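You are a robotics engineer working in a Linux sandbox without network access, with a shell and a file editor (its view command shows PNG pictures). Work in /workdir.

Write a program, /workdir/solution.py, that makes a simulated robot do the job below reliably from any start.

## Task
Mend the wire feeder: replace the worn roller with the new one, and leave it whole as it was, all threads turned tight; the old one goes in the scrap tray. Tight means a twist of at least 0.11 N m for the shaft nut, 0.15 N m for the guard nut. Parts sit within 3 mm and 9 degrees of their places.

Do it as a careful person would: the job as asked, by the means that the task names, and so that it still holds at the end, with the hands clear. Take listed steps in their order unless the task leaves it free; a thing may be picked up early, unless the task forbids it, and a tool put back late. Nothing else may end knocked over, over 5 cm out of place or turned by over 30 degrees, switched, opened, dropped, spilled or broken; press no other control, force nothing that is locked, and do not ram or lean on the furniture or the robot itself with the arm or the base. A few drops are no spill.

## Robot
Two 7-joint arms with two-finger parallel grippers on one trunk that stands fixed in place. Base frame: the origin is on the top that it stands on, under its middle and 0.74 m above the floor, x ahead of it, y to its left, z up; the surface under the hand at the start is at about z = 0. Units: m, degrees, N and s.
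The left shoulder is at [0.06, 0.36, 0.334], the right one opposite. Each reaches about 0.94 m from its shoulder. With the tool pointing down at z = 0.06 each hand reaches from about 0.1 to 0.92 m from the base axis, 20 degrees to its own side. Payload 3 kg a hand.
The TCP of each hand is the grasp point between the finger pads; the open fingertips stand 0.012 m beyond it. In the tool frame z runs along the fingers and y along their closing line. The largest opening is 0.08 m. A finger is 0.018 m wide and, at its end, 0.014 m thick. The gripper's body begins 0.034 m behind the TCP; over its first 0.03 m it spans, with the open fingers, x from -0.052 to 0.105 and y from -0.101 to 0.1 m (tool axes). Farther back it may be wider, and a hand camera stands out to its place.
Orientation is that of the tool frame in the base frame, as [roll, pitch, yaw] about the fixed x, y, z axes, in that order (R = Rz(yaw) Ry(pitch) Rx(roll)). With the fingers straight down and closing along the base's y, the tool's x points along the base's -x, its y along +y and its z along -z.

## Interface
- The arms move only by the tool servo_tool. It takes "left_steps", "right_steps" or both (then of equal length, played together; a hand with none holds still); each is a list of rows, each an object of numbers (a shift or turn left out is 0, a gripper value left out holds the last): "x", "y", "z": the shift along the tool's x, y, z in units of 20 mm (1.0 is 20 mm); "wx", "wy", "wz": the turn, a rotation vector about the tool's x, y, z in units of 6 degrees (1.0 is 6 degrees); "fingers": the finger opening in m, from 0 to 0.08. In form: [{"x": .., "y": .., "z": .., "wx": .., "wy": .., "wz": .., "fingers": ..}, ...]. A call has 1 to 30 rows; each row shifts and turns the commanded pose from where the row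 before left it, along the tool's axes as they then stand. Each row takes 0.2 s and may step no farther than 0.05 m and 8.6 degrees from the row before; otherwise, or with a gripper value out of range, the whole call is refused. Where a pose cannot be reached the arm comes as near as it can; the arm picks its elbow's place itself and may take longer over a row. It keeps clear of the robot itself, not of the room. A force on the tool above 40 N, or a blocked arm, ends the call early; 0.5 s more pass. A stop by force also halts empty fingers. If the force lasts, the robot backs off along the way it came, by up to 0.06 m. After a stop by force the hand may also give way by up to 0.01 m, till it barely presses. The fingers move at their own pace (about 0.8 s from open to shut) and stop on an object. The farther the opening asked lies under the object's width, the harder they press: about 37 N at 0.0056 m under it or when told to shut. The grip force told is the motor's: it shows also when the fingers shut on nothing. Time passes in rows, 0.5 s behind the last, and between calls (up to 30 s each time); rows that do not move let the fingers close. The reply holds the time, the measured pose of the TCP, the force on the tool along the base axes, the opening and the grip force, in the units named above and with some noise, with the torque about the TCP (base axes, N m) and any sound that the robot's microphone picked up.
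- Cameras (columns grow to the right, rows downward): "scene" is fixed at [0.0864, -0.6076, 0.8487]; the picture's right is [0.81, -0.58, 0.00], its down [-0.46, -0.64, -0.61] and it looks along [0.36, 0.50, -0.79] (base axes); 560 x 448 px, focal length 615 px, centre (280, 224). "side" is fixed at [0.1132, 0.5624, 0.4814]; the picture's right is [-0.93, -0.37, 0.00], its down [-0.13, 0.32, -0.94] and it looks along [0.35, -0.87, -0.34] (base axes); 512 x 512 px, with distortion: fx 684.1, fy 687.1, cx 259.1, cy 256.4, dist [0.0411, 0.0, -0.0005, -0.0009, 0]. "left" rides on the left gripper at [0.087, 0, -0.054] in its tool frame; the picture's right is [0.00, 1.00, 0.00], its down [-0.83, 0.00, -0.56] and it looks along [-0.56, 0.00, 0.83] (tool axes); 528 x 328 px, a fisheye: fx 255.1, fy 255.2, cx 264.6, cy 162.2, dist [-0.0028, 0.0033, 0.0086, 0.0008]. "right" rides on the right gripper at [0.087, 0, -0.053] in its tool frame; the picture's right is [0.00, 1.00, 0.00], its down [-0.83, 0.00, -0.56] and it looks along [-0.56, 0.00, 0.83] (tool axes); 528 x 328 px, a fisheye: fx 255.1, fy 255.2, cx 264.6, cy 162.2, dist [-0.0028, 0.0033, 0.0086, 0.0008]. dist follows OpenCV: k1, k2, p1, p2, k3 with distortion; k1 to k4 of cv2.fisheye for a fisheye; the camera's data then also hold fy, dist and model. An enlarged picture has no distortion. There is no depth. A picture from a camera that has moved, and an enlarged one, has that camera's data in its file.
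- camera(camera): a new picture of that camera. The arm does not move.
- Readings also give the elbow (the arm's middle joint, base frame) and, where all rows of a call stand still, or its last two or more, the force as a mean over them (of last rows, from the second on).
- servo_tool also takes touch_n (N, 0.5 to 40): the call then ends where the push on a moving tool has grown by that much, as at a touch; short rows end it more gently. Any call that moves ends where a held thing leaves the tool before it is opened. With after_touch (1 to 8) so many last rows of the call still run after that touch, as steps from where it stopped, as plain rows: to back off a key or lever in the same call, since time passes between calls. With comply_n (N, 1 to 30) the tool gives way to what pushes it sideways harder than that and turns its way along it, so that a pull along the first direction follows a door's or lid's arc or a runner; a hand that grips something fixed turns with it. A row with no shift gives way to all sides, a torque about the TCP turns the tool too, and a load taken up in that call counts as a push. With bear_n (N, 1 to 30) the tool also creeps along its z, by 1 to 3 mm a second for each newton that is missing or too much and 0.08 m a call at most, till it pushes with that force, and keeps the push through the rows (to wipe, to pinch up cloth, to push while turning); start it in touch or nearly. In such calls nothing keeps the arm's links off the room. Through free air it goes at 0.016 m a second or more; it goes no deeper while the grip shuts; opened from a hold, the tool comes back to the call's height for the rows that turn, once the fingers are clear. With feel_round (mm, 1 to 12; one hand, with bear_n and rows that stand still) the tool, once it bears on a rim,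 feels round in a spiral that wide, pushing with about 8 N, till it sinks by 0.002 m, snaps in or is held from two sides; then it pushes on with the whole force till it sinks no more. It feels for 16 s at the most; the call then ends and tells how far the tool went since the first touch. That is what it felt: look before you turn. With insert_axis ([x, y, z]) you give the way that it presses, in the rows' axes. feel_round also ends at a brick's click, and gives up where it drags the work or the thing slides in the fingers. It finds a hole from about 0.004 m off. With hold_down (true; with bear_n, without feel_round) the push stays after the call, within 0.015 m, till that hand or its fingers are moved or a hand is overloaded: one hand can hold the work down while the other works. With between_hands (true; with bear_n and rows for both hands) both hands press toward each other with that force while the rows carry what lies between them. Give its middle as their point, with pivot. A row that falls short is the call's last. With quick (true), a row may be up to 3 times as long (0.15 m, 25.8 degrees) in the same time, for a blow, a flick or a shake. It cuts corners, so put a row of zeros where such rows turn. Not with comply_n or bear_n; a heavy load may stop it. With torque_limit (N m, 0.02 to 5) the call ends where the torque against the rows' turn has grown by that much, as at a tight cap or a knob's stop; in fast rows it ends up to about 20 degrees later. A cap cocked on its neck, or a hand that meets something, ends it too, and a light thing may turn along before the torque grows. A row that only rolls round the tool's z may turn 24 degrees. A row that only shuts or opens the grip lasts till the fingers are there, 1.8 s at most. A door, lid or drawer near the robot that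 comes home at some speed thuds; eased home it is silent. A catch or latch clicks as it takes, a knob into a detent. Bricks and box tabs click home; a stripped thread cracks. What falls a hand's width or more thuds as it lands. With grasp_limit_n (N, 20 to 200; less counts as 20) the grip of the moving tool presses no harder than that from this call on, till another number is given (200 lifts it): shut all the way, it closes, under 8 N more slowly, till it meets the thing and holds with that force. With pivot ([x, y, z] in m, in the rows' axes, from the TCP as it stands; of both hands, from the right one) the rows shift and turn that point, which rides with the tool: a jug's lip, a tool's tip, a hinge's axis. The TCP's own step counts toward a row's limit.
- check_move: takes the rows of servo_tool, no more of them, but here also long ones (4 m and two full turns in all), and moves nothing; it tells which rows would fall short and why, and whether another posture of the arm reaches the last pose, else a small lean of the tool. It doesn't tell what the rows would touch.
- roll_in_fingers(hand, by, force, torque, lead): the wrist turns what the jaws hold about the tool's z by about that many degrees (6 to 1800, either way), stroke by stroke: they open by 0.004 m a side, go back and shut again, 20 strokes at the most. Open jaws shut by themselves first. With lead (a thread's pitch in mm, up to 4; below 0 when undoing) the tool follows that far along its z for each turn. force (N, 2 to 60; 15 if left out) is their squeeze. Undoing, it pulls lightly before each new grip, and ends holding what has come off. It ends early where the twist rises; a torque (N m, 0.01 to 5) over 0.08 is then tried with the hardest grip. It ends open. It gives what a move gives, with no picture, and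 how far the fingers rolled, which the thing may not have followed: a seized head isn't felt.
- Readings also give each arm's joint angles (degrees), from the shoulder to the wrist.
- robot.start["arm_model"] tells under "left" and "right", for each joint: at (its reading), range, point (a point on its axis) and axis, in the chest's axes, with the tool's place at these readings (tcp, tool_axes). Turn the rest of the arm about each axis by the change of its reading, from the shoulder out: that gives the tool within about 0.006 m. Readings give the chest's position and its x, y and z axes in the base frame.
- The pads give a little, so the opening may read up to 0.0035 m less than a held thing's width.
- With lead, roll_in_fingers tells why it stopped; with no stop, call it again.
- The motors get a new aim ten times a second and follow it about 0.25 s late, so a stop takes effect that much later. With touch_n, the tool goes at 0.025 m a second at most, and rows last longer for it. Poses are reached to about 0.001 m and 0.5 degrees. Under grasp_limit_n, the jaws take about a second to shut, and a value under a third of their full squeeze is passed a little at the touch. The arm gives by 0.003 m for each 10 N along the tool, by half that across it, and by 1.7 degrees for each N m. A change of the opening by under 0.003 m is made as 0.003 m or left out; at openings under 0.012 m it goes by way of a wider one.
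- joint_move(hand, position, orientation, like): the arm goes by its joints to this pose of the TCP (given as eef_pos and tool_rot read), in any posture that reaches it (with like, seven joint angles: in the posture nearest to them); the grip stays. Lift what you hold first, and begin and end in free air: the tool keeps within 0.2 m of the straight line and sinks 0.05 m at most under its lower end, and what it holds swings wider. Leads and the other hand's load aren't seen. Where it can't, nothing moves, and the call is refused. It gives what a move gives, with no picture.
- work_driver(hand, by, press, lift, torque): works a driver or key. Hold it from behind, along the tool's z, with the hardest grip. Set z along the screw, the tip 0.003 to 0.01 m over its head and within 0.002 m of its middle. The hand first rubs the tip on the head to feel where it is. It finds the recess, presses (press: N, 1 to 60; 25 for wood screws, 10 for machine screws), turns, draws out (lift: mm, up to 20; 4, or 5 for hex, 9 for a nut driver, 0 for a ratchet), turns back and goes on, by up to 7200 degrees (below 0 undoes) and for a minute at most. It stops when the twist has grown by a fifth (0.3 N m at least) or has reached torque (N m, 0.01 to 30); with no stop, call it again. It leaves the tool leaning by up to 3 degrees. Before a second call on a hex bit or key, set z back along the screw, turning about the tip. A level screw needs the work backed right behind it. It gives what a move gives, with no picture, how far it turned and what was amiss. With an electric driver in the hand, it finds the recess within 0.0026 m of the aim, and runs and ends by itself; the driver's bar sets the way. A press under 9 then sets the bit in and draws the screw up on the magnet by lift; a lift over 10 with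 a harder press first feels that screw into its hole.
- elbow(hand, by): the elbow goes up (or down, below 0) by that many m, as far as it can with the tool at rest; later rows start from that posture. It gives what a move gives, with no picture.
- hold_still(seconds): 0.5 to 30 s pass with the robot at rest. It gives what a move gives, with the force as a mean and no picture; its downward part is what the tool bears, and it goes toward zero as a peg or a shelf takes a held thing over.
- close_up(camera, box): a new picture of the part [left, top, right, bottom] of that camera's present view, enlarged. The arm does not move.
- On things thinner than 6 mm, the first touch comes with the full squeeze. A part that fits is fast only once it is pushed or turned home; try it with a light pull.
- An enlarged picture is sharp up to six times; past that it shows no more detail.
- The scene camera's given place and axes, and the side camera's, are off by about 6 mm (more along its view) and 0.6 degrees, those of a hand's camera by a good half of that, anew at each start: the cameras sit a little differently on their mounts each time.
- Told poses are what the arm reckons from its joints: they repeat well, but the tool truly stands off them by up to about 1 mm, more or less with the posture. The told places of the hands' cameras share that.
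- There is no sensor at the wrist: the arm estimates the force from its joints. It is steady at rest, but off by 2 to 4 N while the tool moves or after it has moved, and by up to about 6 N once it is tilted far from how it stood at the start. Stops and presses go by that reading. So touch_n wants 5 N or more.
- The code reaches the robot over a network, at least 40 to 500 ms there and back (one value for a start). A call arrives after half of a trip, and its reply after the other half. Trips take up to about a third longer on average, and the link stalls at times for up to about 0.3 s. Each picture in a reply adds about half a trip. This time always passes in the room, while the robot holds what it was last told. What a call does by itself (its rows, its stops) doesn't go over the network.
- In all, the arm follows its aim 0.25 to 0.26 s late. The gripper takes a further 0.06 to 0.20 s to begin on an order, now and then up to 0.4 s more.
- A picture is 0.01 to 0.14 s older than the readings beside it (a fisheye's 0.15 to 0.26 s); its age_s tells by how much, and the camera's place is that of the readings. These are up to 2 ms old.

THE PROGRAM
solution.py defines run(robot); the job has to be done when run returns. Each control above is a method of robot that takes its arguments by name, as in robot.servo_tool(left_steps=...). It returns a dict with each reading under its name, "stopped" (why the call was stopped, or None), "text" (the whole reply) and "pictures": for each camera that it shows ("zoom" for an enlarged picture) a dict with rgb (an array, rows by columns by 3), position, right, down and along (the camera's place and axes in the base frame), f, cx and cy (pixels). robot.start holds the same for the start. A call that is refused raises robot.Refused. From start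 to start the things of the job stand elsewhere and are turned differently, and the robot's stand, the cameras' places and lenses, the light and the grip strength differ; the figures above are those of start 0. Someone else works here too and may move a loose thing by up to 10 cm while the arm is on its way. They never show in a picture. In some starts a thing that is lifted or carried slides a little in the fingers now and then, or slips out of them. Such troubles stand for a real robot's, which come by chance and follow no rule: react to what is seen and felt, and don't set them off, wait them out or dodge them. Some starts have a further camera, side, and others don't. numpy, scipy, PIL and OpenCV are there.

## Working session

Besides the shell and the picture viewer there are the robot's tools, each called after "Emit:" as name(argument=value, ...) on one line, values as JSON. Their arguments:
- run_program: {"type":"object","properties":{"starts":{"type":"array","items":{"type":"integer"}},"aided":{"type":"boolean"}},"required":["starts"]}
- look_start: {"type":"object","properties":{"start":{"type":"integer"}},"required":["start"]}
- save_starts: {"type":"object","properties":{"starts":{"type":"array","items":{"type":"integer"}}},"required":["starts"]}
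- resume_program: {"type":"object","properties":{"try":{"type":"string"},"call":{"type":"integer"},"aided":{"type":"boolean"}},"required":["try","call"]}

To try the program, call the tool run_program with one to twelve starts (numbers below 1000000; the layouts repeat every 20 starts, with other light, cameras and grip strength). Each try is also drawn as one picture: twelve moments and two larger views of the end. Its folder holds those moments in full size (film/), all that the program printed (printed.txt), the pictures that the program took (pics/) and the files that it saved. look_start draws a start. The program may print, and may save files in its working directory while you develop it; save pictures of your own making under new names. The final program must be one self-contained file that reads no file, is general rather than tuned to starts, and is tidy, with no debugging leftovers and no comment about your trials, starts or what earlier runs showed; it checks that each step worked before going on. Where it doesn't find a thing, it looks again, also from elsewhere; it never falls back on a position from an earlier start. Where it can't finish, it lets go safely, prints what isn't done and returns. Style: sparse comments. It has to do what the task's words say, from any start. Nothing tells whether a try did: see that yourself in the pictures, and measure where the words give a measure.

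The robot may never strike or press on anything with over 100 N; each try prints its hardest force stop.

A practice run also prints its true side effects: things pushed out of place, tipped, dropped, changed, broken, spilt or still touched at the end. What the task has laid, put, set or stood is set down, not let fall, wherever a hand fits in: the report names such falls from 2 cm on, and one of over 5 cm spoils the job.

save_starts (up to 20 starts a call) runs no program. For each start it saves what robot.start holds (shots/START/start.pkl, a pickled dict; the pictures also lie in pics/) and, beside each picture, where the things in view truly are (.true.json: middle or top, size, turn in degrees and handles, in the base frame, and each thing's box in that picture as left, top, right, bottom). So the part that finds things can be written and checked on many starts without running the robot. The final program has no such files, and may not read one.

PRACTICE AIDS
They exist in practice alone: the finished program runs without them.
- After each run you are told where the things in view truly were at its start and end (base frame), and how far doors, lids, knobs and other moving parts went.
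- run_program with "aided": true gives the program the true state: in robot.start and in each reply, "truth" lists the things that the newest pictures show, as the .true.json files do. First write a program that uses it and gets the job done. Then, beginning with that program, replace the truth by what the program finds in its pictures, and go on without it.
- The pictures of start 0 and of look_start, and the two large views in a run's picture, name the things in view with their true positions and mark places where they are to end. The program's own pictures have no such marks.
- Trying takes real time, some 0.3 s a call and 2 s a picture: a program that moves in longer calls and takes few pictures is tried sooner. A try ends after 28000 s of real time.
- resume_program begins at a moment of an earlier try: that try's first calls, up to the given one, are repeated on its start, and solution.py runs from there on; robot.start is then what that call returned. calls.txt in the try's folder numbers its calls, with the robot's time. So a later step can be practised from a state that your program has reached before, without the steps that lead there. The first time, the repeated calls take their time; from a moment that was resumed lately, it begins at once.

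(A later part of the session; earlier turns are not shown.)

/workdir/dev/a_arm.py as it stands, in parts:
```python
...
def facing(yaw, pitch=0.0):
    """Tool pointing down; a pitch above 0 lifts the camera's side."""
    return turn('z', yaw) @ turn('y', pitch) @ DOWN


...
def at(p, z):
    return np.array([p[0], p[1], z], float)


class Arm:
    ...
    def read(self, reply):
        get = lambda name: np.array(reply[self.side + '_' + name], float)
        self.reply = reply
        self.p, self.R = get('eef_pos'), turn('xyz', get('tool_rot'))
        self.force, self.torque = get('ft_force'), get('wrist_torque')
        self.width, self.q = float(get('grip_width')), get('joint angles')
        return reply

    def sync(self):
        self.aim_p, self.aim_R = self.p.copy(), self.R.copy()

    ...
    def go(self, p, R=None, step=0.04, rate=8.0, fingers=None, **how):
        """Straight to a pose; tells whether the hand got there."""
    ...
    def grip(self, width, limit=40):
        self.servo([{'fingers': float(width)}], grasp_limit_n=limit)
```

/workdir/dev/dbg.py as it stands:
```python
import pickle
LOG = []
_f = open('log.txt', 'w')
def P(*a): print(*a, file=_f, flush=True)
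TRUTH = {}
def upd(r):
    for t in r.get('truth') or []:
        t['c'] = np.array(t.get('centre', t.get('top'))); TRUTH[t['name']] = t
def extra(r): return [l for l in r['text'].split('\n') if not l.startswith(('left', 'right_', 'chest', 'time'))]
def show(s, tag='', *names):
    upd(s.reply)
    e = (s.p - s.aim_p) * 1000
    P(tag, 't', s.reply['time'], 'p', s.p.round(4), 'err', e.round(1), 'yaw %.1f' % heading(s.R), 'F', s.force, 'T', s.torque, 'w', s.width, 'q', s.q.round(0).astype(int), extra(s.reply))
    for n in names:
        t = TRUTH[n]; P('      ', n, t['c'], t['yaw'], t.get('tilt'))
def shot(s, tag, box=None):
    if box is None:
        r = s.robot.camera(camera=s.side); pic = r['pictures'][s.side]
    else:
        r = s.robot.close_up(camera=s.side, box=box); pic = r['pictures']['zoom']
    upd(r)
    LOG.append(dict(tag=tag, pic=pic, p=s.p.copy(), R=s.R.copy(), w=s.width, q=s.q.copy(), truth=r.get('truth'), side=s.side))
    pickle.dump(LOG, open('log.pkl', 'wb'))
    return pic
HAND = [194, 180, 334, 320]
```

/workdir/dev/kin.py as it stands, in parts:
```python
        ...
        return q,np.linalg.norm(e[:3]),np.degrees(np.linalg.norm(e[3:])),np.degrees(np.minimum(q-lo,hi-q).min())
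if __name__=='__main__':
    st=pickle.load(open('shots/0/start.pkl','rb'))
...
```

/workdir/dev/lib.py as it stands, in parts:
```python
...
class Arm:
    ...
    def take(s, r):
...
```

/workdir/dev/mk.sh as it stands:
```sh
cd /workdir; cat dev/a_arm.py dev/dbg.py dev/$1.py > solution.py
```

```bash
cd /workdir && cat >> dev/dbg.py <<'E'
CAM_T = np.array([0.087, 0, -0.0535])
CAM_A = np.array([-0.5613, 0, 0.8276])
CAM_R = np.array([[0,1,0],[-0.8276,0,-0.5613],CAM_A]).T
def view_pose(Pt, R, dist): return np.asarray(Pt) - R @ CAM_A*dist - R @ CAM_T
def box_at(s, Pt, half):
    x, y, z = (s.R @ CAM_R).T @ (np.asarray(Pt) - s.p - s.R @ CAM_T)
    r = np.hypot(x, y); k = 255.1 * np.arctan2(r, z) / max(r, 1e-9)
    u = np.clip(264.6 + x * k, half, 528 - half); v = np.clip(162.2 + y * k, half, 328 - half)
    return [float(u - half), float(v - half), float(u + half), float(v + half)]
E
cat > dev/e4.py <<'E'
def run(robot):
    upd(robot.start)
    R = Arm(robot, 'right'); L = Arm(robot, 'left')
    S = np.array([0.368, -0.13, 0]); Y = S + [0.027, 0, 0]
    L.go([0.25, 0.10, 0.3])
    R.go(at(Y, 0.25), facing(0), fingers=0.08); R.go(at(Y, 0.12)); show(R, 'over')
    R.go(at(Y, 0.080), step=0.01, touch_n=8); R.grip(0); show(R, 'yoke', 'pressure yoke'); shot(R, 'yoke_in', [164, 128, 364, 328])
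    R.go(at(Y, 0.125), step=0.01); show(R, 'up', 'pressure yoke'); shot(R, 'yoke_up', [164, 128, 364, 328])
    R.go(at(Y, 0.2)); R.go([0.36, -0.45, 0.3]); R.go([0.30, -0.62, 0.38]); show(R, 'parked', 'pressure yoke')
    L.go(at(S, 0.16), facing(-90), fingers=0.035); L.go(at(S, 0.092), step=0.01, touch_n=8); show(L, 'down')
    for k in range(5):
        L.read(robot.roll_in_fingers(hand='left', by=-1800, force=20, lead=-1.0)); L.sync(); show(L, 'roll', 'shaft nut')
        if L.reply['stopped']: break
    L.go(at(L.p, 0.15), step=0.01); show(L, 'up', 'shaft nut'); shot(L, 'sn', HAND)
    def park(x, y, z, name):
        L.go([x, y, 0.15], facing(-90)); L.go([x, y, z + 0.006]); L.go([x, y, z - 0.006], step=0.001, touch_n=5); show(L, 'set', name)
        L.grip(L.width + 0.016); L.go([x, y, 0.15])
    park(0.16, 0.06, 0.019, 'shaft nut')
    L.go(at(S, 0.15), facing(-90), fingers=0.028); L.go(at(S, 0.078), step=0.01, touch_n=8); L.grip(0); show(L, 'collar', 'shaft collar')
    L.go(at(S, 0.11), step=0.01); shot(L, 'collar', HAND); L.go(at(S, 0.15))
    park(0.22, 0.07, 0.013, 'shaft collar')
    L.go(at(S, 0.15), facing(-90), fingers=0.048); L.go(at(S, 0.068), step=0.01, touch_n=8); show(L, 'worn0');  L.grip(0); show(L, 'worn', 'worn roller')
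    shot(L, 'worn0', HAND)
    L.go(at(S, 0.11), step=0.005); show(L, 'up', 'worn roller'); shot(L, 'worn1', HAND); shot(L, 'bare', box_at(L, at(S, 0.06), 60)); L.go(at(S, 0.15))
    T = TRUTH['scrap']['c']
    L.go(at(T, 0.15)); show(L, 'over tray'); L.go(at(T, 0.03)); L.go(at(T, 0.015), step=0.001, touch_n=5); show(L, 'set', 'worn roller')
    L.grip(0.048); L.go(at(T, 0.15)); shot(L, 'tray')
    for yaw in (-90, 0, -180):
        Rv = facing(yaw); L.go(view_pose(at(S, 0.06), Rv, 0.17), Rv); shot(L, 'bare%d' % yaw, box_at(L, at(S, 0.06), 60))
    L.go(at(S, 0.15), facing(-90)); show(L, 'end')
E
bash dev/mk.sh e4
```

```text
(no output)
```

Emit:
resume_program(try="012_start0", call=23, aided=true)

```text
start 0: the program ran to its end; ended at 500 s after 55 calls; force stops 9, the hardest at 50 N; side effects: none; picture: runs/014_start0/film.png
truly, at the start (base frame, m): new roller middle [0.288, -0.252, 0.008], turned 86.0 degrees; shaft collar middle [0.368, -0.13, 0.069], turned -90.0 degrees; pressure yoke middle [0.395, -0.13, 0.06], turned -90.0 degrees; roller guard middle [0.368, -0.13, 0.106], turned -90.0 degrees; shaft nut middle [0.368, -0.13, 0.082], turned -90.0 degrees; guard nut middle [0.368, -0.178, 0.109], turned -90.0 degrees; worn roller middle [0.368, -0.13, 0.057], turned -90.0 degrees; scrap top [0.377, -0.346, 0.004], turned -15.0 degrees; spool nut middle [0.38, 0.0, 0.098], turned -90.0 degrees; wire spool middle [0.38, 0.0, 0.068], turned -90.0 degrees; feeder leaflet middle [0.623, -0.209, 0.133], turned -88.0 degrees; scrap tray middle [0.377, -0.346, 0.015], turned -15.0 degrees
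truly, at the end (base frame, m): new roller middle [0.288, -0.252, 0.008], turned 86.0 degrees; shaft collar middle [0.368, -0.13, 0.069], turned -90.0 degrees; pressure yoke middle [0.395, -0.13, 0.06], turned -90.0 degrees; roller guard middle [0.172, -0.09, 0.011], turned -90.0 degrees; shaft nut middle [0.159, 0.06, 0.009], turned -90.0 degrees; guard nut middle [0.22, -0.001, 0.01], turned -90.0 degrees; worn roller middle [0.368, -0.13, 0.057], turned -90.0 degrees; scrap top [0.377, -0.346, 0.004], turned -15.0 degrees; spool nut middle [0.38, 0.0, 0.098], turned -90.0 degrees; wire spool middle [0.38, 0.0, 0.068], turned -90.0 degrees; scrap tray middle [0.377, -0.346, 0.015], turned -15.0 degrees; feeder leaflet middle [0.623, -0.209, 0.133], turned -88.0 degrees
```

```bash
cd /workdir && cat runs/014_start0/log.txt | cut -c1-260; tail -1 runs/014_start0/calls.txt; cat > dev/lm.py <<'E'
import sys,pickle,numpy as np,cv2
def sheet(ims,out,cols=4,size=420):
    o=[]
    for tag,im in ims:
        h,w=im.shape[:2]; k=size/max(h,w)
        im=cv2.resize(np.ascontiguousarray(im),(int(w*k),int(h*k)),interpolation=cv2.INTER_AREA)
        c=np.zeros((size,size,3),np.uint8); c[:im.shape[0],:im.shape[1]]=im
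        cv2.putText(c,str(tag),(4,16),0,0.5,(0,255,255),1,cv2.LINE_AA); o.append(c)
    while len(o)%cols: o.append(o[0]*0)
    cv2.imwrite(out,np.vstack([np.hstack(o[i:i+cols]) for i in range(0,len(o),cols)])[...,::-1])
if __name__=='__main__':
    L=pickle.load(open(f'runs/{sys.argv[1]}/log.pkl','rb'))
    sheet([(l['tag'],l['pic']['rgb']) for l in L],'m1.png',int(sys.argv[2]) if len(sys.argv)>2 else 4)
E
python3 dev/lm.py 014_start0
```

```text
over t 232.9 p [ 0.3952 -0.1304  0.12  ] err [ 0.2 -0.4  0. ] yaw 0.1 F [1.3 0.4 2.5] T [-0.11  0.11  0.1 ] w 0.08 q [  2   2  32 155  -3  23  36] ["right joints allow a turn about the tool's z of: [80.0, -240.0]"]
yoke t 237.0 p [ 0.3946 -0.13    0.08  ] err [-0.4  0.   0. ] yaw 0.1 F [1.1 4.5 2.1] T [-0.03  0.12  0.08] w 0.0693 q [  4  10  27 154 -16  17  46] ["right joints allow a turn about the tool's z of: [80.0, -290.0]"]
       pressure yoke [ 0.395 -0.13   0.06 ] -90.0 0
up t 239.0 p [ 0.3946 -0.1308  0.116 ] err [0. 0. 0.] yaw -0.1 F [ 1.4  1.  -0.3] T [-0.11  0.08 -0.09] w 0.018 q [  2   3  32 155  -4  22  37] ["right joints allow a turn about the tool's z of: [80.0, -290.0]", 'stopped in row 5 (right hand): the held thing l
       pressure yoke [ 0.395 -0.13   0.06 ] -90.0 0
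parked t 245.7 p [ 0.301  -0.6198  0.3797] err [ 1.   0.2 -0.3] yaw -0.1 F [2.7 1.7 1.4] T [-0.09  0.41  0.05] w 0.0 q [-24 -39 -19 146 -13  72 -35] ["right joints allow a turn about the tool's z of: [220.0, -220.0]"]
       pressure yoke [ 0.395 -0.13   0.06 ] -90.0 0
down t 251.8 p [ 0.3674 -0.1304  0.0913] err [-0.6 -0.4 -0.7] yaw -90.0 F [ 0.7 -1.   1.6] T [ 0.14 -0.1   0.05] w 0.0354 q [ 82  29 -23 120  20  34 -45] []
roll t 323.3 p [ 0.3672 -0.1303  0.094 ] err [0. 0. 0.] yaw 70.5 F [-0.4  1.2  0.4] T [-0.07 -0.22 -0.07] w 0.036 q [ 76  28 -18 120  16  34 117] ['fingers rolled: -881.0', 'strokes: 7']
       shaft nut [ 0.368 -0.13   0.085] 70.0 0
roll t 394.5 p [ 0.3673 -0.1302  0.0967] err [0. 0. 0.] yaw 70.6 F [-0.5  0.8  1.8] T [ 0.01 -0.23  0.07] w 0.036 q [ 73  27 -15 121  14  32 118] ['fingers rolled: -900.0', 'strokes: 6']
       shaft nut [ 0.368 -0.13   0.087] -110.0 0
roll t 438.1 p [ 0.3674 -0.1297  0.1028] err [0. 0. 0.] yaw 70.9 F [-2.  -0.3  1.5] T [-0.03 -0.44 -0.02] w 0.0229 q [ 79  27 -21 122  18  33 116] ['fingers rolled: -540.0', 'strokes: 4', 'stopped: it has come off its thread and is still held']
       shaft nut [ 0.368 -0.129  0.094] 71.0 2
up t 439.9 p [ 0.3668 -0.1296  0.15  ] err [-0.6  0.1  0. ] yaw 70.9 F [-1.2 -0.6  0.1] T [ 0.12 -0.32 -0.14] w 0.0226 q [ 84  22 -27 122  16  38 117] []
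       shaft nut [ 0.368 -0.129  0.141] 71.0 2
set t 449.4 p [0.1592 0.06   0.0181] err [0. 0. 0.] yaw -89.6 F [-1.3  1.3  1.9] T [ 0.04 -0.3   0.13] w 0.0226 q [ 75  17   5 165  34  -3 -44] ["stopped in row 10 (left hand): the force on the tool changed by as much as was asked; the commanded pose now lies 
       shaft nut [0.16  0.06  0.009] -90.0 1
collar t 459.7 p [ 0.3674 -0.1315  0.0875] err [-0.4 -0.1  0. ] yaw -90.5 F [ 0.1 -0.1 -0.3] T [ 0.16 -0.13 -0.09] w 0.0055 q [ 86  31 -28 120  25  35 -49] []
       shaft collar [ 0.368 -0.13   0.069] -90.0 0
set t 466.1 p [ 0.3673 -0.1313  0.0876] err [0. 0. 0.] yaw -90.7 F [ 0.8  0.4 -0.3] T [-0.12 -0.08  0.01] w 0.0055 q [ 85  30 -26 121  25  33 -50] ['stops so far: 4, the hardest at 50 N', "stopped in row 4 (left hand): the force on the tool changed by as much 
       shaft collar [ 0.368 -0.13   0.069] -90.0 0
worn0 t 473.4 p [ 0.3691 -0.1298  0.0873] err [0. 0. 0.] yaw -89.7 F [-0.6  1.4  0.3] T [-0.1  -0.15 -0.02] w 0.0484 q [ 85  30 -26 120  23  34 -47] ['stops so far: 5, the hardest at 50 N', "stopped in row 9 (left hand): the force on the tool changed by as muc
worn t 474.9 p [ 0.3672 -0.1297  0.0876] err [-1.9  0.1  0.3] yaw -89.8 F [-4.1  0.4  0.7] T [-0.04 -0.27  0.09] w 0.0055 q [ 85  30 -26 120  23  34 -47] ['stops so far: 5, the hardest at 50 N']
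       worn roller [ 0.368 -0.13   0.057] -90.0 0
up t 476.9 p [ 0.3672 -0.1297  0.0876] err [0. 0. 0.] yaw -89.7 F [-3.   1.5  0.7] T [-0.1  -0.5  -0.02] w 0.0055 q [ 84  30 -26 120  23  34 -47] ['stops so far: 6, the hardest at 50 N', 'stopped in row 5 (left hand): the force on the tool passed its limit at 
       worn roller [ 0.368 -0.13   0.057] -90.0 0
over tray t 479.8 p [ 0.3672 -0.1299  0.0877] err [0. 0. 0.] yaw -89.5 F [-2.3  1.7  0.3] T [-0.22 -0.38 -0.06] w 0.0055 q [ 84  31 -26 119  22  36 -46] ['stops so far: 8, the hardest at 50 N', 'stopped in row 2 (left hand): the force on the tool passed its li
set t 482.1 p [ 0.3672 -0.13    0.0877] err [0. 0. 0.] yaw -89.5 F [-2.6  1.5  0.4] T [ 0.01 -0.65  0.  ] w 0.0055 q [ 84  31 -26 119  21  36 -45] ['stops so far: 9, the hardest at 50 N', "stopped in row 3 (left hand): the force on the tool changed by as much 
       worn roller [ 0.368 -0.13   0.057] -90.0 0
end t 500.4 p [ 0.3676 -0.1304  0.1494] err [-0.4 -0.4 -0.6] yaw -89.8 F [0.  0.  0.8] T [ 0.04 -0.1  -0.02] w 0.0476 q [ 86  23 -29 120  16  41 -43] ['stops so far: 9, the hardest at 50 N']
78 500.4 s servo_tool
```

View /workdir/m1.png

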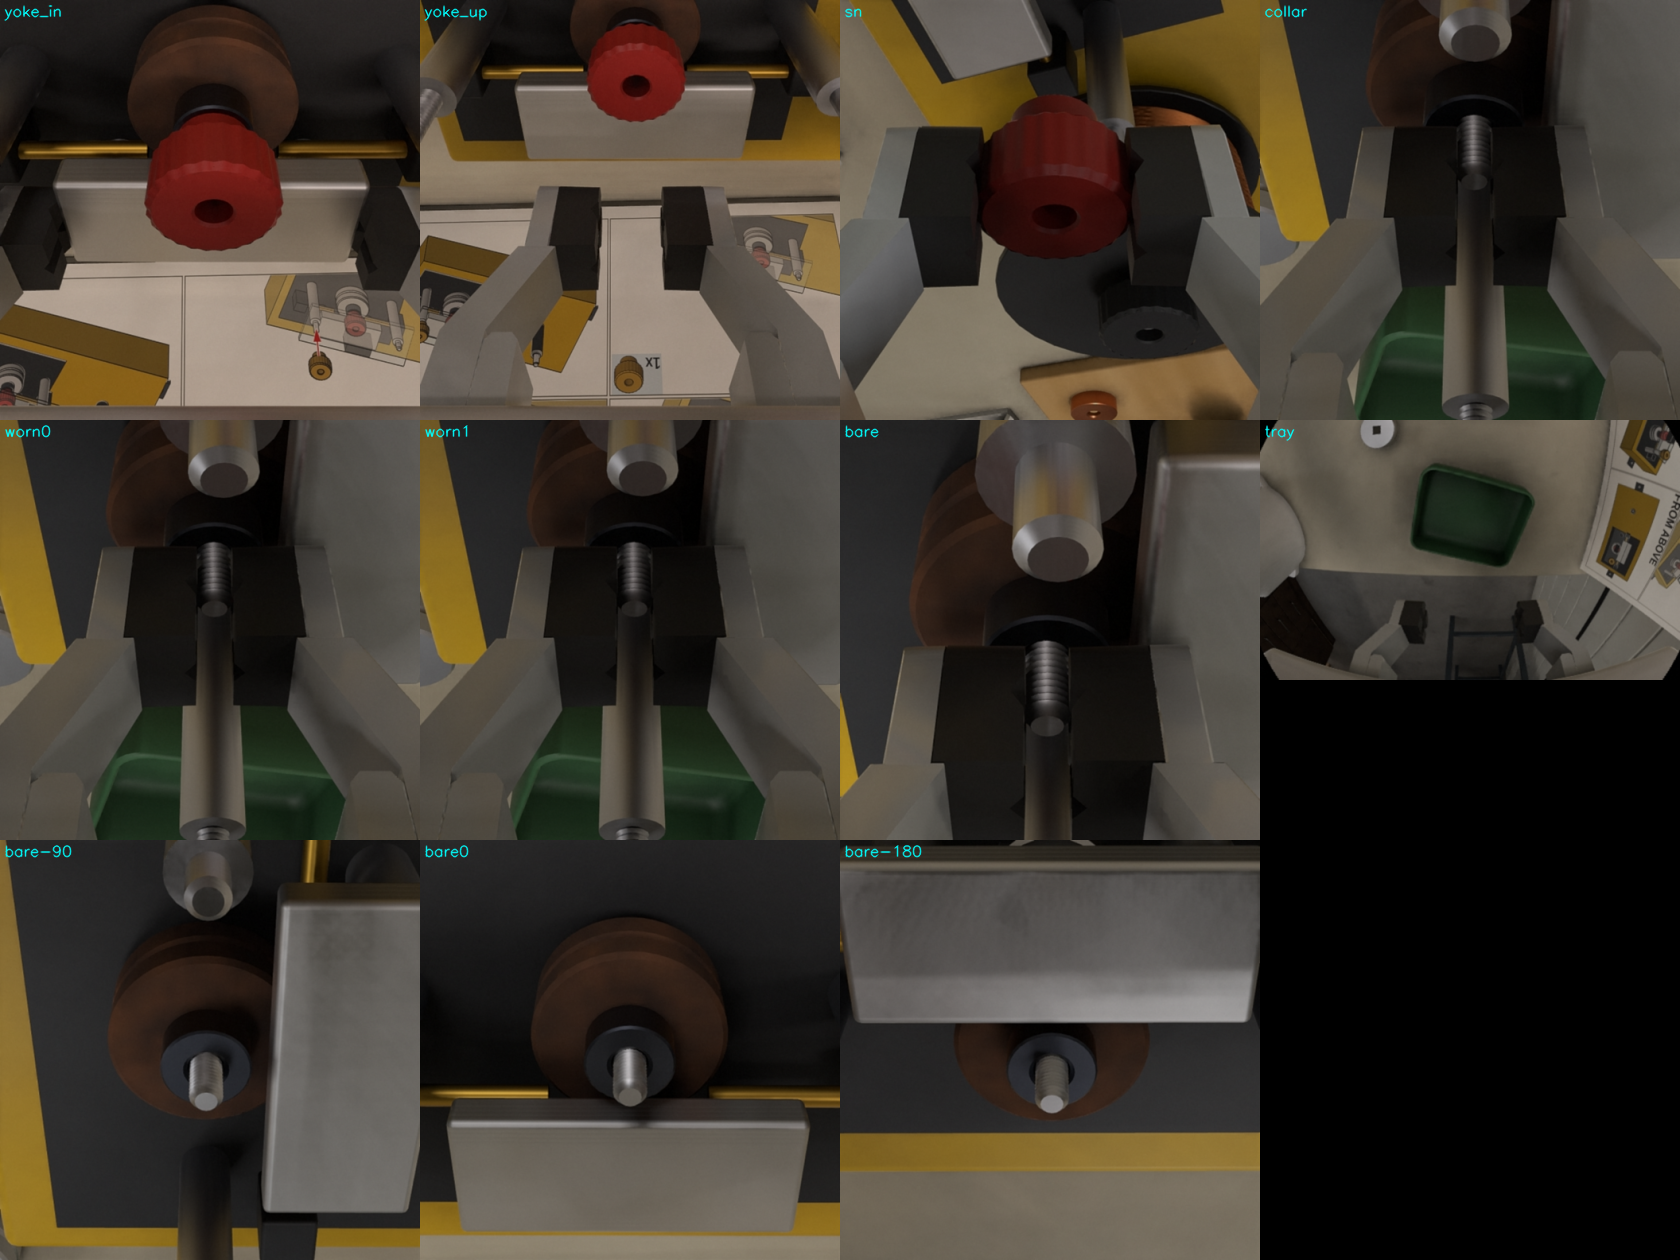

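```bash
cd /workdir && python3 - <<'P'
s=open('dev/e4.py').read()
a=s.index("    R.go(at(Y, 0.080)"); b=s.index("    R.go(at(Y, 0.2))")
s=s[:a]+'''    def take(A, p, z, w, name, zup, step=0.01):
        for k in range(4):
            A.go(at(p, z + 0.04), fingers=w); A.go(at(p, z), step=0.01, touch_n=8); A.grip(0); show(A, 'took', name); shot(A, name + '_in', HAND if w < 0.07 else [164, 128, 364, 328])
            ok = A.go(at(p, zup), step=step); show(A, 'up', name)
            if ok and A.width > w - 0.02:
                shot(A, name + '_up', HAND if w < 0.07 else [164, 128, 364, 328]); return
            A.grip(w)
        raise SystemExit
    take(R, Y, 0.080, 0.08, 'pressure yoke', 0.125)
'''+s[b:]
a=s.index("    L.go(at(S, 0.15), facing(-90), fingers=0.028)"); b=s.index("    park(0.22, 0.07")
s=s[:a]+"    L.go(at(S, 0.15), facing(-90), fingers=0.028); take(L, S, 0.078, 0.028, 'shaft collar', 0.115); L.go(at(S, 0.15))\n"+s[b:]
a=s.index("    L.go(at(S, 0.15), facing(-90), fingers=0.048)"); b=s.index("    T = TRUTH['scrap']")
s=s[:a]+"    L.go(at(S, 0.15), facing(-90), fingers=0.048); take(L, S, 0.068, 0.048, 'worn roller', 0.115); shot(L, 'bare', box_at(L, at(S, 0.06), 60)); L.go(at(S, 0.15))\n"+s[b:]
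open('dev/e4.py','w').write(s)
s=open('dev/dbg.py').read()
s=s.replace("not l.startswith(('left', 'right_', 'chest', 'time'))]","not l.startswith(('left', 'right', 'chest', 'time', 'stops so'))]").replace("return [l for l","return [l[:130] for l")
open('dev/dbg.py','w').write(s)
P
bash dev/mk.sh e4
```

```text
(no output)
```

Emit:
resume_program(try="012_start0", call=23, aided=true)

```text
start 0: the program ran to its end; ended at 519 s after 65 calls; force stops 0; side effects: wf yoke is still touched; picture: runs/015_start0/film.png
truly, at the start (base frame, m): new roller middle [0.288, -0.252, 0.008], turned 86.0 degrees; shaft collar middle [0.368, -0.13, 0.069], turned -90.0 degrees; pressure yoke middle [0.395, -0.13, 0.06], turned -90.0 degrees; roller guard middle [0.368, -0.13, 0.106], turned -90.0 degrees; shaft nut middle [0.368, -0.13, 0.082], turned -90.0 degrees; guard nut middle [0.368, -0.178, 0.109], turned -90.0 degrees; worn roller middle [0.368, -0.13, 0.057], turned -90.0 degrees; scrap top [0.377, -0.346, 0.004], turned -15.0 degrees; spool nut middle [0.38, 0.0, 0.098], turned -90.0 degrees; wire spool middle [0.38, 0.0, 0.068], turned -90.0 degrees; feeder leaflet middle [0.623, -0.209, 0.133], turned -88.0 degrees; scrap tray middle [0.377, -0.346, 0.015], turned -15.0 degrees
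truly, at the end (base frame, m): new roller middle [0.288, -0.252, 0.008], turned 86.0 degrees; shaft collar middle [0.222, 0.07, 0.004], turned -90.0 degrees; pressure yoke middle [0.3, -0.619, 0.359], turned -90.0 degrees; roller guard middle [0.172, -0.09, 0.011], turned -90.0 degrees; shaft nut middle [0.16, 0.06, 0.009], turned -90.0 degrees; guard nut middle [0.22, -0.001, 0.01], turned -90.0 degrees; worn roller middle [0.377, -0.346, 0.012], turned -90.0 degrees; scrap top [0.377, -0.346, 0.004], turned -15.0 degrees; spool nut middle [0.38, 0.0, 0.098], turned -90.0 degrees; wire spool middle [0.38, 0.0, 0.068], turned -90.0 degrees; scrap tray middle [0.377, -0.346, 0.015], turned -15.0 degrees; feeder leaflet middle [0.623, -0.209, 0.133], turned -88.0 degrees
```

```bash
cd /workdir && cat runs/015_start0/log.txt | cut -c1-260; tail -1 runs/015_start0/calls.txt; python3 dev/lm.py 015_start0
```

```text
over t 232.9 p [ 0.3952 -0.1309  0.1203] err [ 0.2 -0.9  0.3] yaw 0.1 F [1.4 1.1 2.1] T [-0.18  0.08  0.1 ] w 0.08 q [  2   2  32 155  -2  23  36] []
took t 238.0 p [ 0.3943 -0.1299  0.0802] err [-0.7  0.1  0.2] yaw -0.1 F [0.5 4.6 1.9] T [0.05 0.08 0.1 ] w 0.0693 q [  4  10  27 154 -16  17  46] []
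       pressure yoke [ 0.395 -0.13   0.06 ] -90.0 0
up t 240.2 p [ 0.3938 -0.1307  0.1157] err [0. 0. 0.] yaw -0.2 F [ 1.1  0.1 -0.1] T [-0.2   0.17 -0.01] w 0.0023 q [  2   3  32 155  -4  22  38] ['stopped in row 5 (right hand): the held thing left the tool; the commanded pose is now the measured one']
       pressure yoke [ 0.395 -0.13   0.06 ] -90.0 0
took t 246.8 p [ 0.3949 -0.13    0.0805] err [-0.1  0.   0.5] yaw -0.2 F [2.4 1.  1.6] T [-0.08  0.36  0.07] w 0.0693 q [  5  10  26 154 -17  17  47] []
       pressure yoke [ 0.395 -0.13   0.06 ] -90.0 0
up t 248.9 p [ 0.3948 -0.1298  0.1251] err [-0.2  0.2  0.1] yaw -0.2 F [ 0.8  0.1 -1.1] T [-0.01  0.08  0.03] w 0.0693 q [  2   1  32 155  -1  24  36] []
       pressure yoke [ 0.395 -0.13   0.105] -90.0 0
parked t 254.8 p [ 0.2996 -0.6195  0.3797] err [-0.4  0.5 -0.3] yaw -0.3 F [ 3.1  0.4 -0.7] T [-0.14  0.48  0.01] w 0.0693 q [-25 -39 -19 146 -13  72 -35] []
       pressure yoke [ 0.299 -0.62   0.36 ] -90.0 0
down t 260.7 p [ 0.3672 -0.13    0.0919] err [-0.8  0.  -0.1] yaw -90.0 F [-0.5  0.4  1.2] T [-0.04 -0.22  0.18] w 0.0354 q [ 82  29 -23 120  20  34 -46] []
roll t 332.8 p [ 0.3671 -0.1303  0.0939] err [0. 0. 0.] yaw 70.7 F [ 0.6 -0.4  0.2] T [ 0.11 -0.02  0.01] w 0.036 q [ 77  28 -19 120  16  34 118] ['fingers rolled: -881.0', 'strokes: 7']
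       shaft nut [ 0.368 -0.13   0.085] 71.0 0
roll t 405.1 p [ 0.3671 -0.1306  0.0964] err [0. 0. 0.] yaw 70.9 F [-0.8  0.   0.4] T [ 0.05 -0.16 -0.04] w 0.036 q [ 75  27 -17 121  15  33 118] ['fingers rolled: -900.0', 'strokes: 6']
       shaft nut [ 0.368 -0.13   0.087] -110.0 0
roll t 448.3 p [ 0.3676 -0.1304  0.1016] err [0. 0. 0.] yaw 71.5 F [-1.1  0.3  0.5] T [-0.01 -0.26 -0.19] w 0.0229 q [ 80  27 -22 121  18  34 117] ['fingers rolled: -540.0', 'strokes: 4', 'stopped: it has come off its thread and is still held']
       shaft nut [ 0.368 -0.13   0.093] 72.0 1
up t 450.1 p [ 0.3672 -0.1301  0.1509] err [-0.4  0.3  0.9] yaw 71.5 F [-0.8  0.   1.1] T [ 0.02 -0.28 -0.14] w 0.0226 q [ 87  22 -29 121  17  40 117] []
       shaft nut [ 0.368 -0.13   0.143] 72.0 2
set t 460.0 p [0.1596 0.0597 0.0178] err [0. 0. 0.] yaw -90.1 F [-0.8 -0.4  0.7] T [-0.04 -0.32  0.07] w 0.0226 q [ 75  17   6 165  37  -2 -47] ["stopped in row 12 (left hand): the force on the tool changed by as much as was asked; the commanded pose now lies 
       shaft nut [0.16  0.06  0.009] -90.0 1
took t 471.2 p [ 0.3678 -0.1291  0.0787] err [-0.2  0.9  0.7] yaw -89.8 F [-2.   0.5  1.6] T [ 0.14 -0.41  0.15] w 0.0148 q [ 88  33 -30 120  28  34 -51] []
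       shaft collar [ 0.369 -0.13   0.069] -90.0 1
up t 473.1 p [ 0.3675 -0.1287  0.1158] err [-0.5  1.3  0.8] yaw -89.8 F [-0.3  1.1 -0.5] T [-0.07 -0.1  -0.05] w 0.0148 q [ 90  28 -32 121  24  38 -48] []
       shaft collar [ 0.368 -0.13   0.106] -90.0 1
set t 480.5 p [0.2199 0.0709 0.014 ] err [0. 0. 0.] yaw -89.8 F [-0.8  0.2  1.3] T [-0.07 -0.32  0.02] w 0.0148 q [ 79  20  -5 159  58   2 -73] ["stopped in row 7 (left hand): the force on the tool changed by as much as was asked; the commanded pose now lies o
       shaft collar [0.22  0.07  0.004] -90.0 1
took t 490.9 p [ 0.3673 -0.1297  0.0679] err [-0.7  0.3 -0.1] yaw -90.1 F [-1.6  0.7  2.2] T [ 0.04 -0.29 -0.08] w 0.0374 q [ 95  37 -36 118  37  36 -57] []
       worn roller [ 0.368 -0.13   0.057] -90.0 0
up t 493.0 p [ 0.3666 -0.1301  0.1149] err [-1.4 -0.1 -0.1] yaw -90.1 F [-0.3  0.3  0.4] T [-0.01 -0.13 -0.17] w 0.0374 q [ 99  32 -41 120  32  40 -54] []
       worn roller [ 0.367 -0.13   0.104] -90.0 0
over tray t 496.6 p [ 0.3762 -0.3469  0.1492] err [-0.8 -0.9 -0.8] yaw -90.1 F [ 0.6 -0.1 -1.1] T [-0.03 -0.22 -0.02] w 0.0374 q [ 85  60 -33  60  31  68 -36] []
set t 500.9 p [ 0.3766 -0.3462  0.0229] err [0. 0. 0.] yaw -90.1 F [-2.   0.   1.6] T [ 0.08 -0.33  0.11] w 0.0374 q [ 82  72 -30  56  34  60 -36] ["stopped in row 10 (left hand): the force on the tool changed by as much as was asked; the commanded pose now li
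       worn roller [ 0.377 -0.346  0.012] -90.0 0
end t 518.6 p [ 0.3665 -0.1307  0.1496] err [-1.5 -0.7 -0.4] yaw -90.1 F [-0.8 -0.2  1.4] T [ 0.16 -0.24  0.04] w 0.0484 q [100  27 -42 120  27  42 -50] []
88 518.6 s servo_tool
```

View /workdir/m1.png

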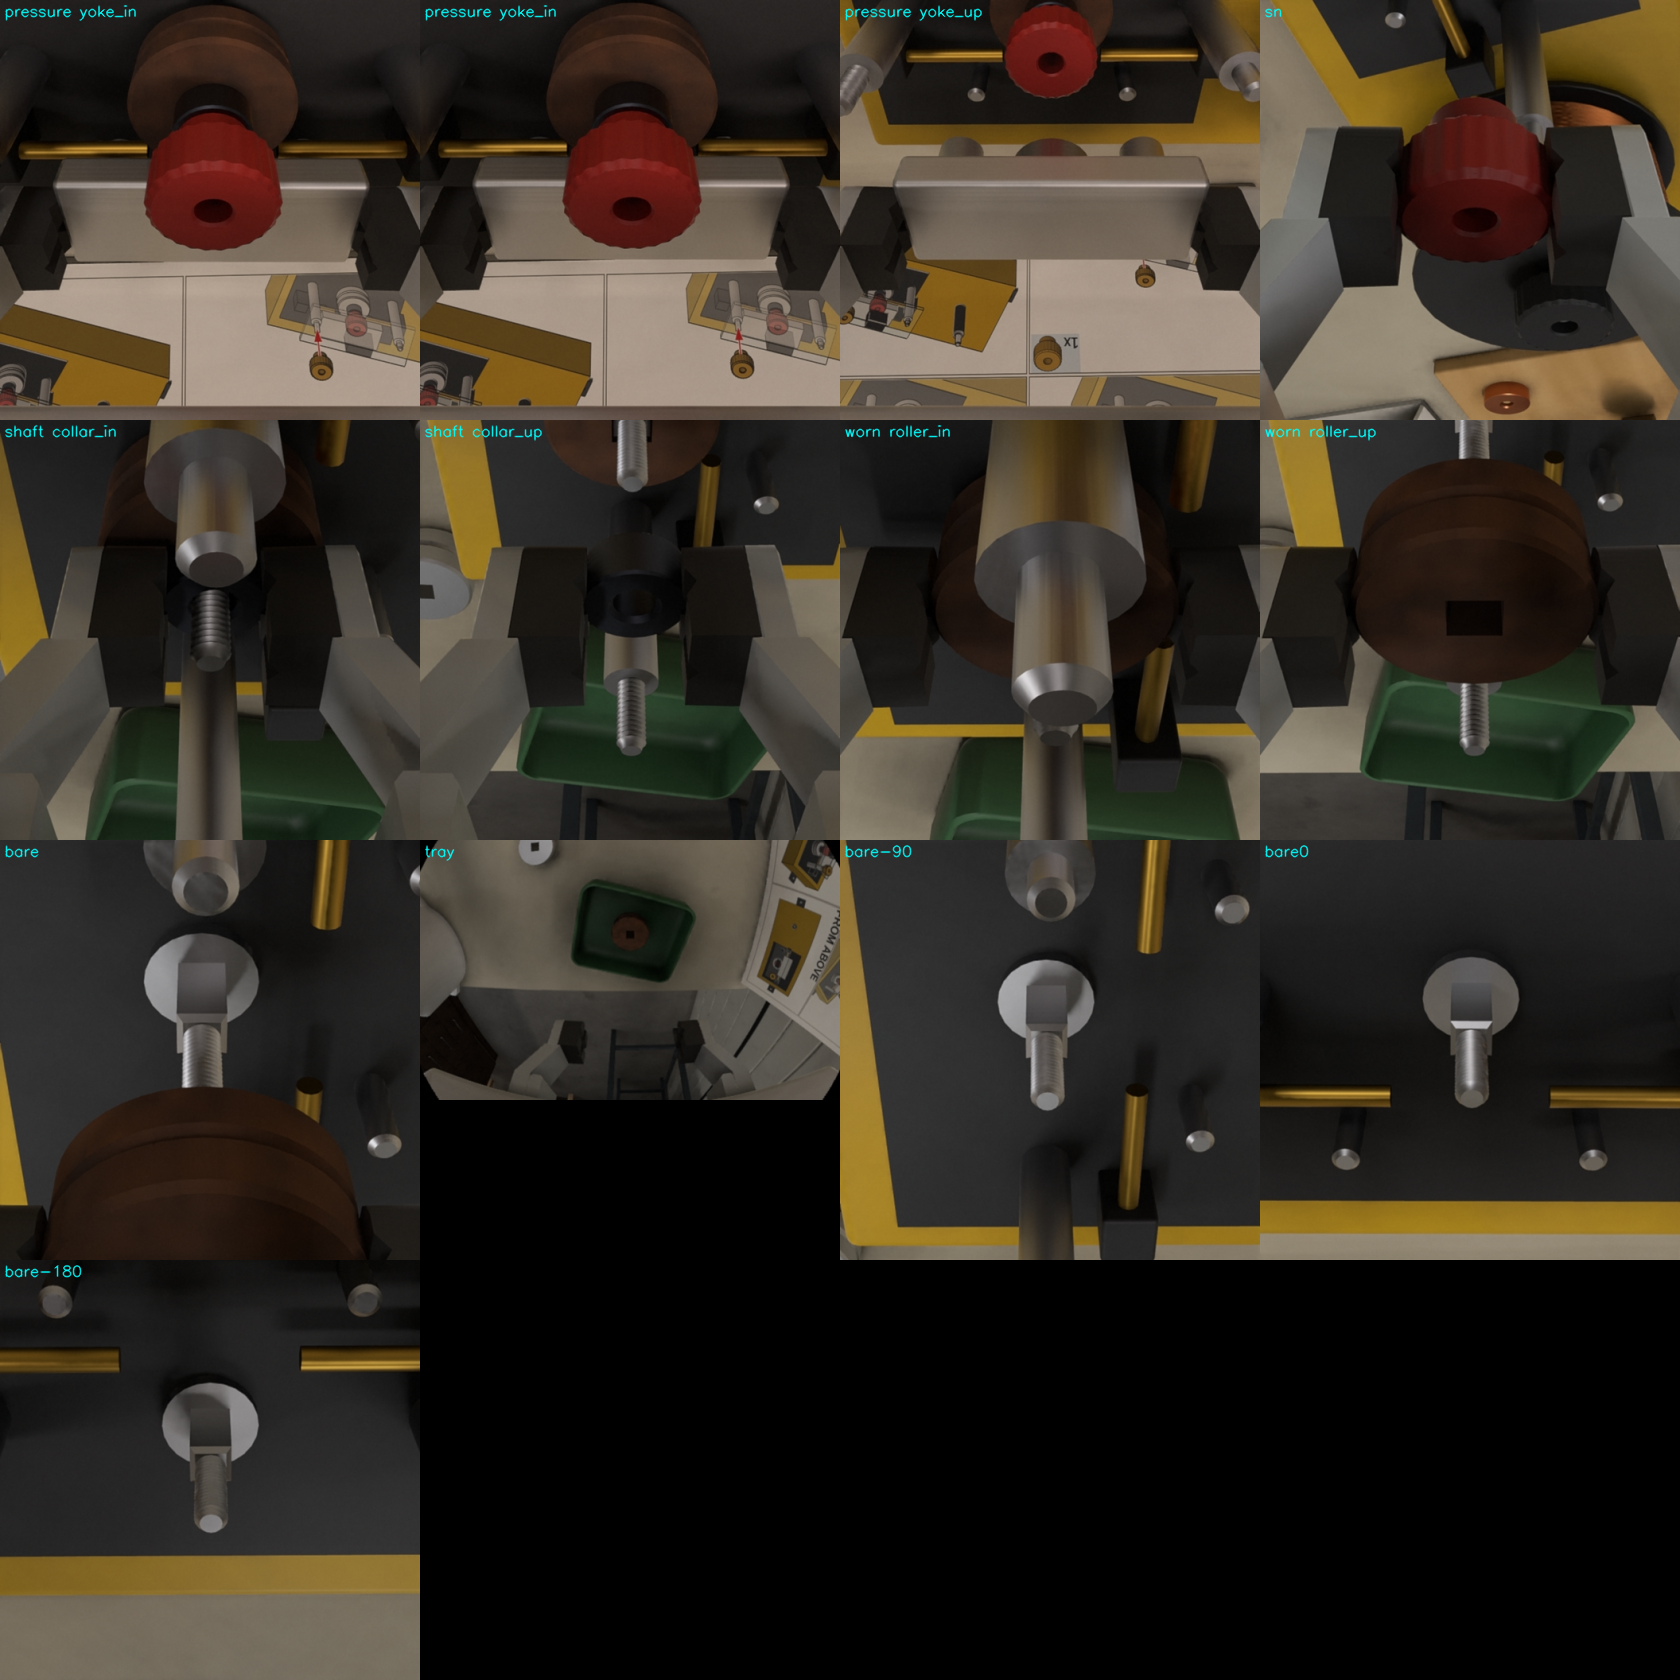

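```bash
cd /workdir && cat > dev/e5.py <<'E'
def run(robot):
    upd(robot.start)
    R = Arm(robot, 'right'); L = Arm(robot, 'left')
    S = np.array([0.368, -0.13, 0]); Y = S + [0.027, 0, 0]; G = S + [0, -0.048, 0]
    def pick(name, z, w, yaw):
        for k in range(5):
            upd(robot.camera(camera='left')); c = TRUTH[name]['c']
            L.go(at(L.aim_p, 0.15)); L.go(at(c, 0.15), facing(yaw), fingers=w); L.go(at(c, z + 0.03)); upd(robot.camera(camera='left'))
            if np.linalg.norm(TRUTH[name]['c'] - c) > 0.002: P('moved', name, c, TRUTH[name]['c']); robot.hold_still(seconds=4); continue
            shot(L, name + '_table', box_at(L, c, 70))
            L.go(at(c, z), step=0.01, touch_n=8); L.grip(0); show(L, 'took', name)
            ok = L.go(at(c, 0.15)); show(L, 'up', name)
            if ok: return
        raise SystemExit
    def trial(name, c, z0, z1, dx, dy, dyaw, **how):
        L.go(at(c + [dx / 1e3, dy / 1e3, 0], z0), facing(-90 + dyaw))
        e = (L.p - c) * 1000
        L.go(at(L.aim_p, z1), step=0.002, **how); upd(L.reply); t = TRUTH[name]
        P('  trial', dx, dy, dyaw, 'real', e[:2].round(1), 'end', ((L.p - c) * 1000).round(1), 'F', L.force, t['c'], t['yaw'], t['tilt'], (L.reply['stopped'] or '')[:70])
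        L.go(at(L.aim_p, z0), step=0.01)
    pick('new roller', 0.018, 0.05, -94)
    L.go(at(S, 0.15), facing(-90)); L.go(at(S, 0.11)); show(L, 'hover', 'new roller'); shot(L, 'new_hover', HAND)
    for dx, dy, dyaw in [(0, 0, 0), (1, 0, 0), (0, 1, 0), (-1, 0, 0), (0, -1, 0), (0, 0, 4), (0, 0, 8), (2, 0, 0), (0, 2, 0), (0, 0, 0)]:
        trial('new roller', S, 0.108, 0.064, dx, dy, dyaw, touch_n=8)
    shot(L, 'new_after', HAND)
    L.go(at(S, 0.064), facing(-90), step=0.002, touch_n=8); show(L, 'in', 'new roller'); L.grip(0.048); L.go(at(S, 0.15)); shot(L, 'new_on', box_at(L, at(S, 0.06), 60)); show(L, 'out', 'new roller')
    pick('shaft collar', 0.014, 0.03, -90)
    L.go(at(S, 0.15), facing(-90)); L.go(at(S, 0.105)); show(L, 'hover', 'shaft collar'); shot(L, 'collar_hover', HAND)
    for dx, dy, dyaw in [(0, 0, 0), (1, 0, 0), (0, 1, 0), (-1, 0, 0), (0, -1, 0), (2, 0, 0), (0, 2, 0), (0, 0, 0)]:
        trial('shaft collar', S, 0.103, 0.075, dx, dy, dyaw, touch_n=8)
    L.go(at(S, 0.075), facing(-90), step=0.002, touch_n=8); show(L, 'in', 'shaft collar'); L.grip(0.028); L.go(at(S, 0.15)); shot(L, 'collar_on', box_at(L, at(S, 0.06), 60)); show(L, 'out', 'shaft collar')
    pick('shaft nut', 0.019, 0.036, -90)
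    L.go(at(S, 0.15), facing(-90)); L.go(at(S, 0.112)); show(L, 'hover', 'shaft nut'); shot(L, 'sn_hover', HAND)
    for dx, dy, dyaw in [(0, 0, 0), (1, 0, 0), (0, 1, 0), (-1, 0, 0), (0, -1, 0), (0, 0, 0)]:
        trial('shaft nut', S, 0.11, 0.09, dx, dy, dyaw, touch_n=6)
    L.go(at(S, 0.09), facing(-90), step=0.002, touch_n=6); show(L, 'in', 'shaft nut')
E
bash dev/mk.sh e5
```

```text
(no output)
```

Emit:
resume_program(try="015_start0", call=88, aided=true)

```text
start 0: the program ran to its end; ended at 699 s after 118 calls; force stops 0; side effects: wf knob is still touched; wf yoke is still touched; picture: runs/016_start0/film.png
truly, at the start (base frame, m): new roller middle [0.288, -0.252, 0.008], turned 86.0 degrees; shaft collar middle [0.368, -0.13, 0.069], turned -90.0 degrees; pressure yoke middle [0.395, -0.13, 0.06], turned -90.0 degrees; roller guard middle [0.368, -0.13, 0.106], turned -90.0 degrees; shaft nut middle [0.368, -0.13, 0.082], turned -90.0 degrees; guard nut middle [0.368, -0.178, 0.109], turned -90.0 degrees; worn roller middle [0.368, -0.13, 0.057], turned -90.0 degrees; scrap top [0.377, -0.346, 0.004], turned -15.0 degrees; spool nut middle [0.38, 0.0, 0.098], turned -90.0 degrees; wire spool middle [0.38, 0.0, 0.068], turned -90.0 degrees; feeder leaflet middle [0.623, -0.209, 0.133], turned -88.0 degrees; scrap tray middle [0.377, -0.346, 0.015], turned -15.0 degrees
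truly, at the end (base frame, m): new roller middle [0.368, -0.13, 0.057], turned 90.0 degrees; shaft collar middle [0.368, -0.13, 0.069], turned -90.0 degrees; pressure yoke middle [0.299, -0.619, 0.359], turned -90.0 degrees; roller guard middle [0.172, -0.09, 0.011], turned -90.0 degrees; shaft nut middle [0.369, -0.131, 0.091], turned -90.0 degrees; guard nut middle [0.22, -0.001, 0.01], turned -90.0 degrees; worn roller middle [0.377, -0.346, 0.012], turned -90.0 degrees; scrap top [0.377, -0.346, 0.004], turned -15.0 degrees; spool nut middle [0.38, 0.0, 0.098], turned -90.0 degrees; wire spool middle [0.38, 0.0, 0.068], turned -90.0 degrees; scrap tray middle [0.377, -0.346, 0.015], turned -15.0 degrees; feeder leaflet middle [0.623, -0.209, 0.133], turned -88.0 degrees
```

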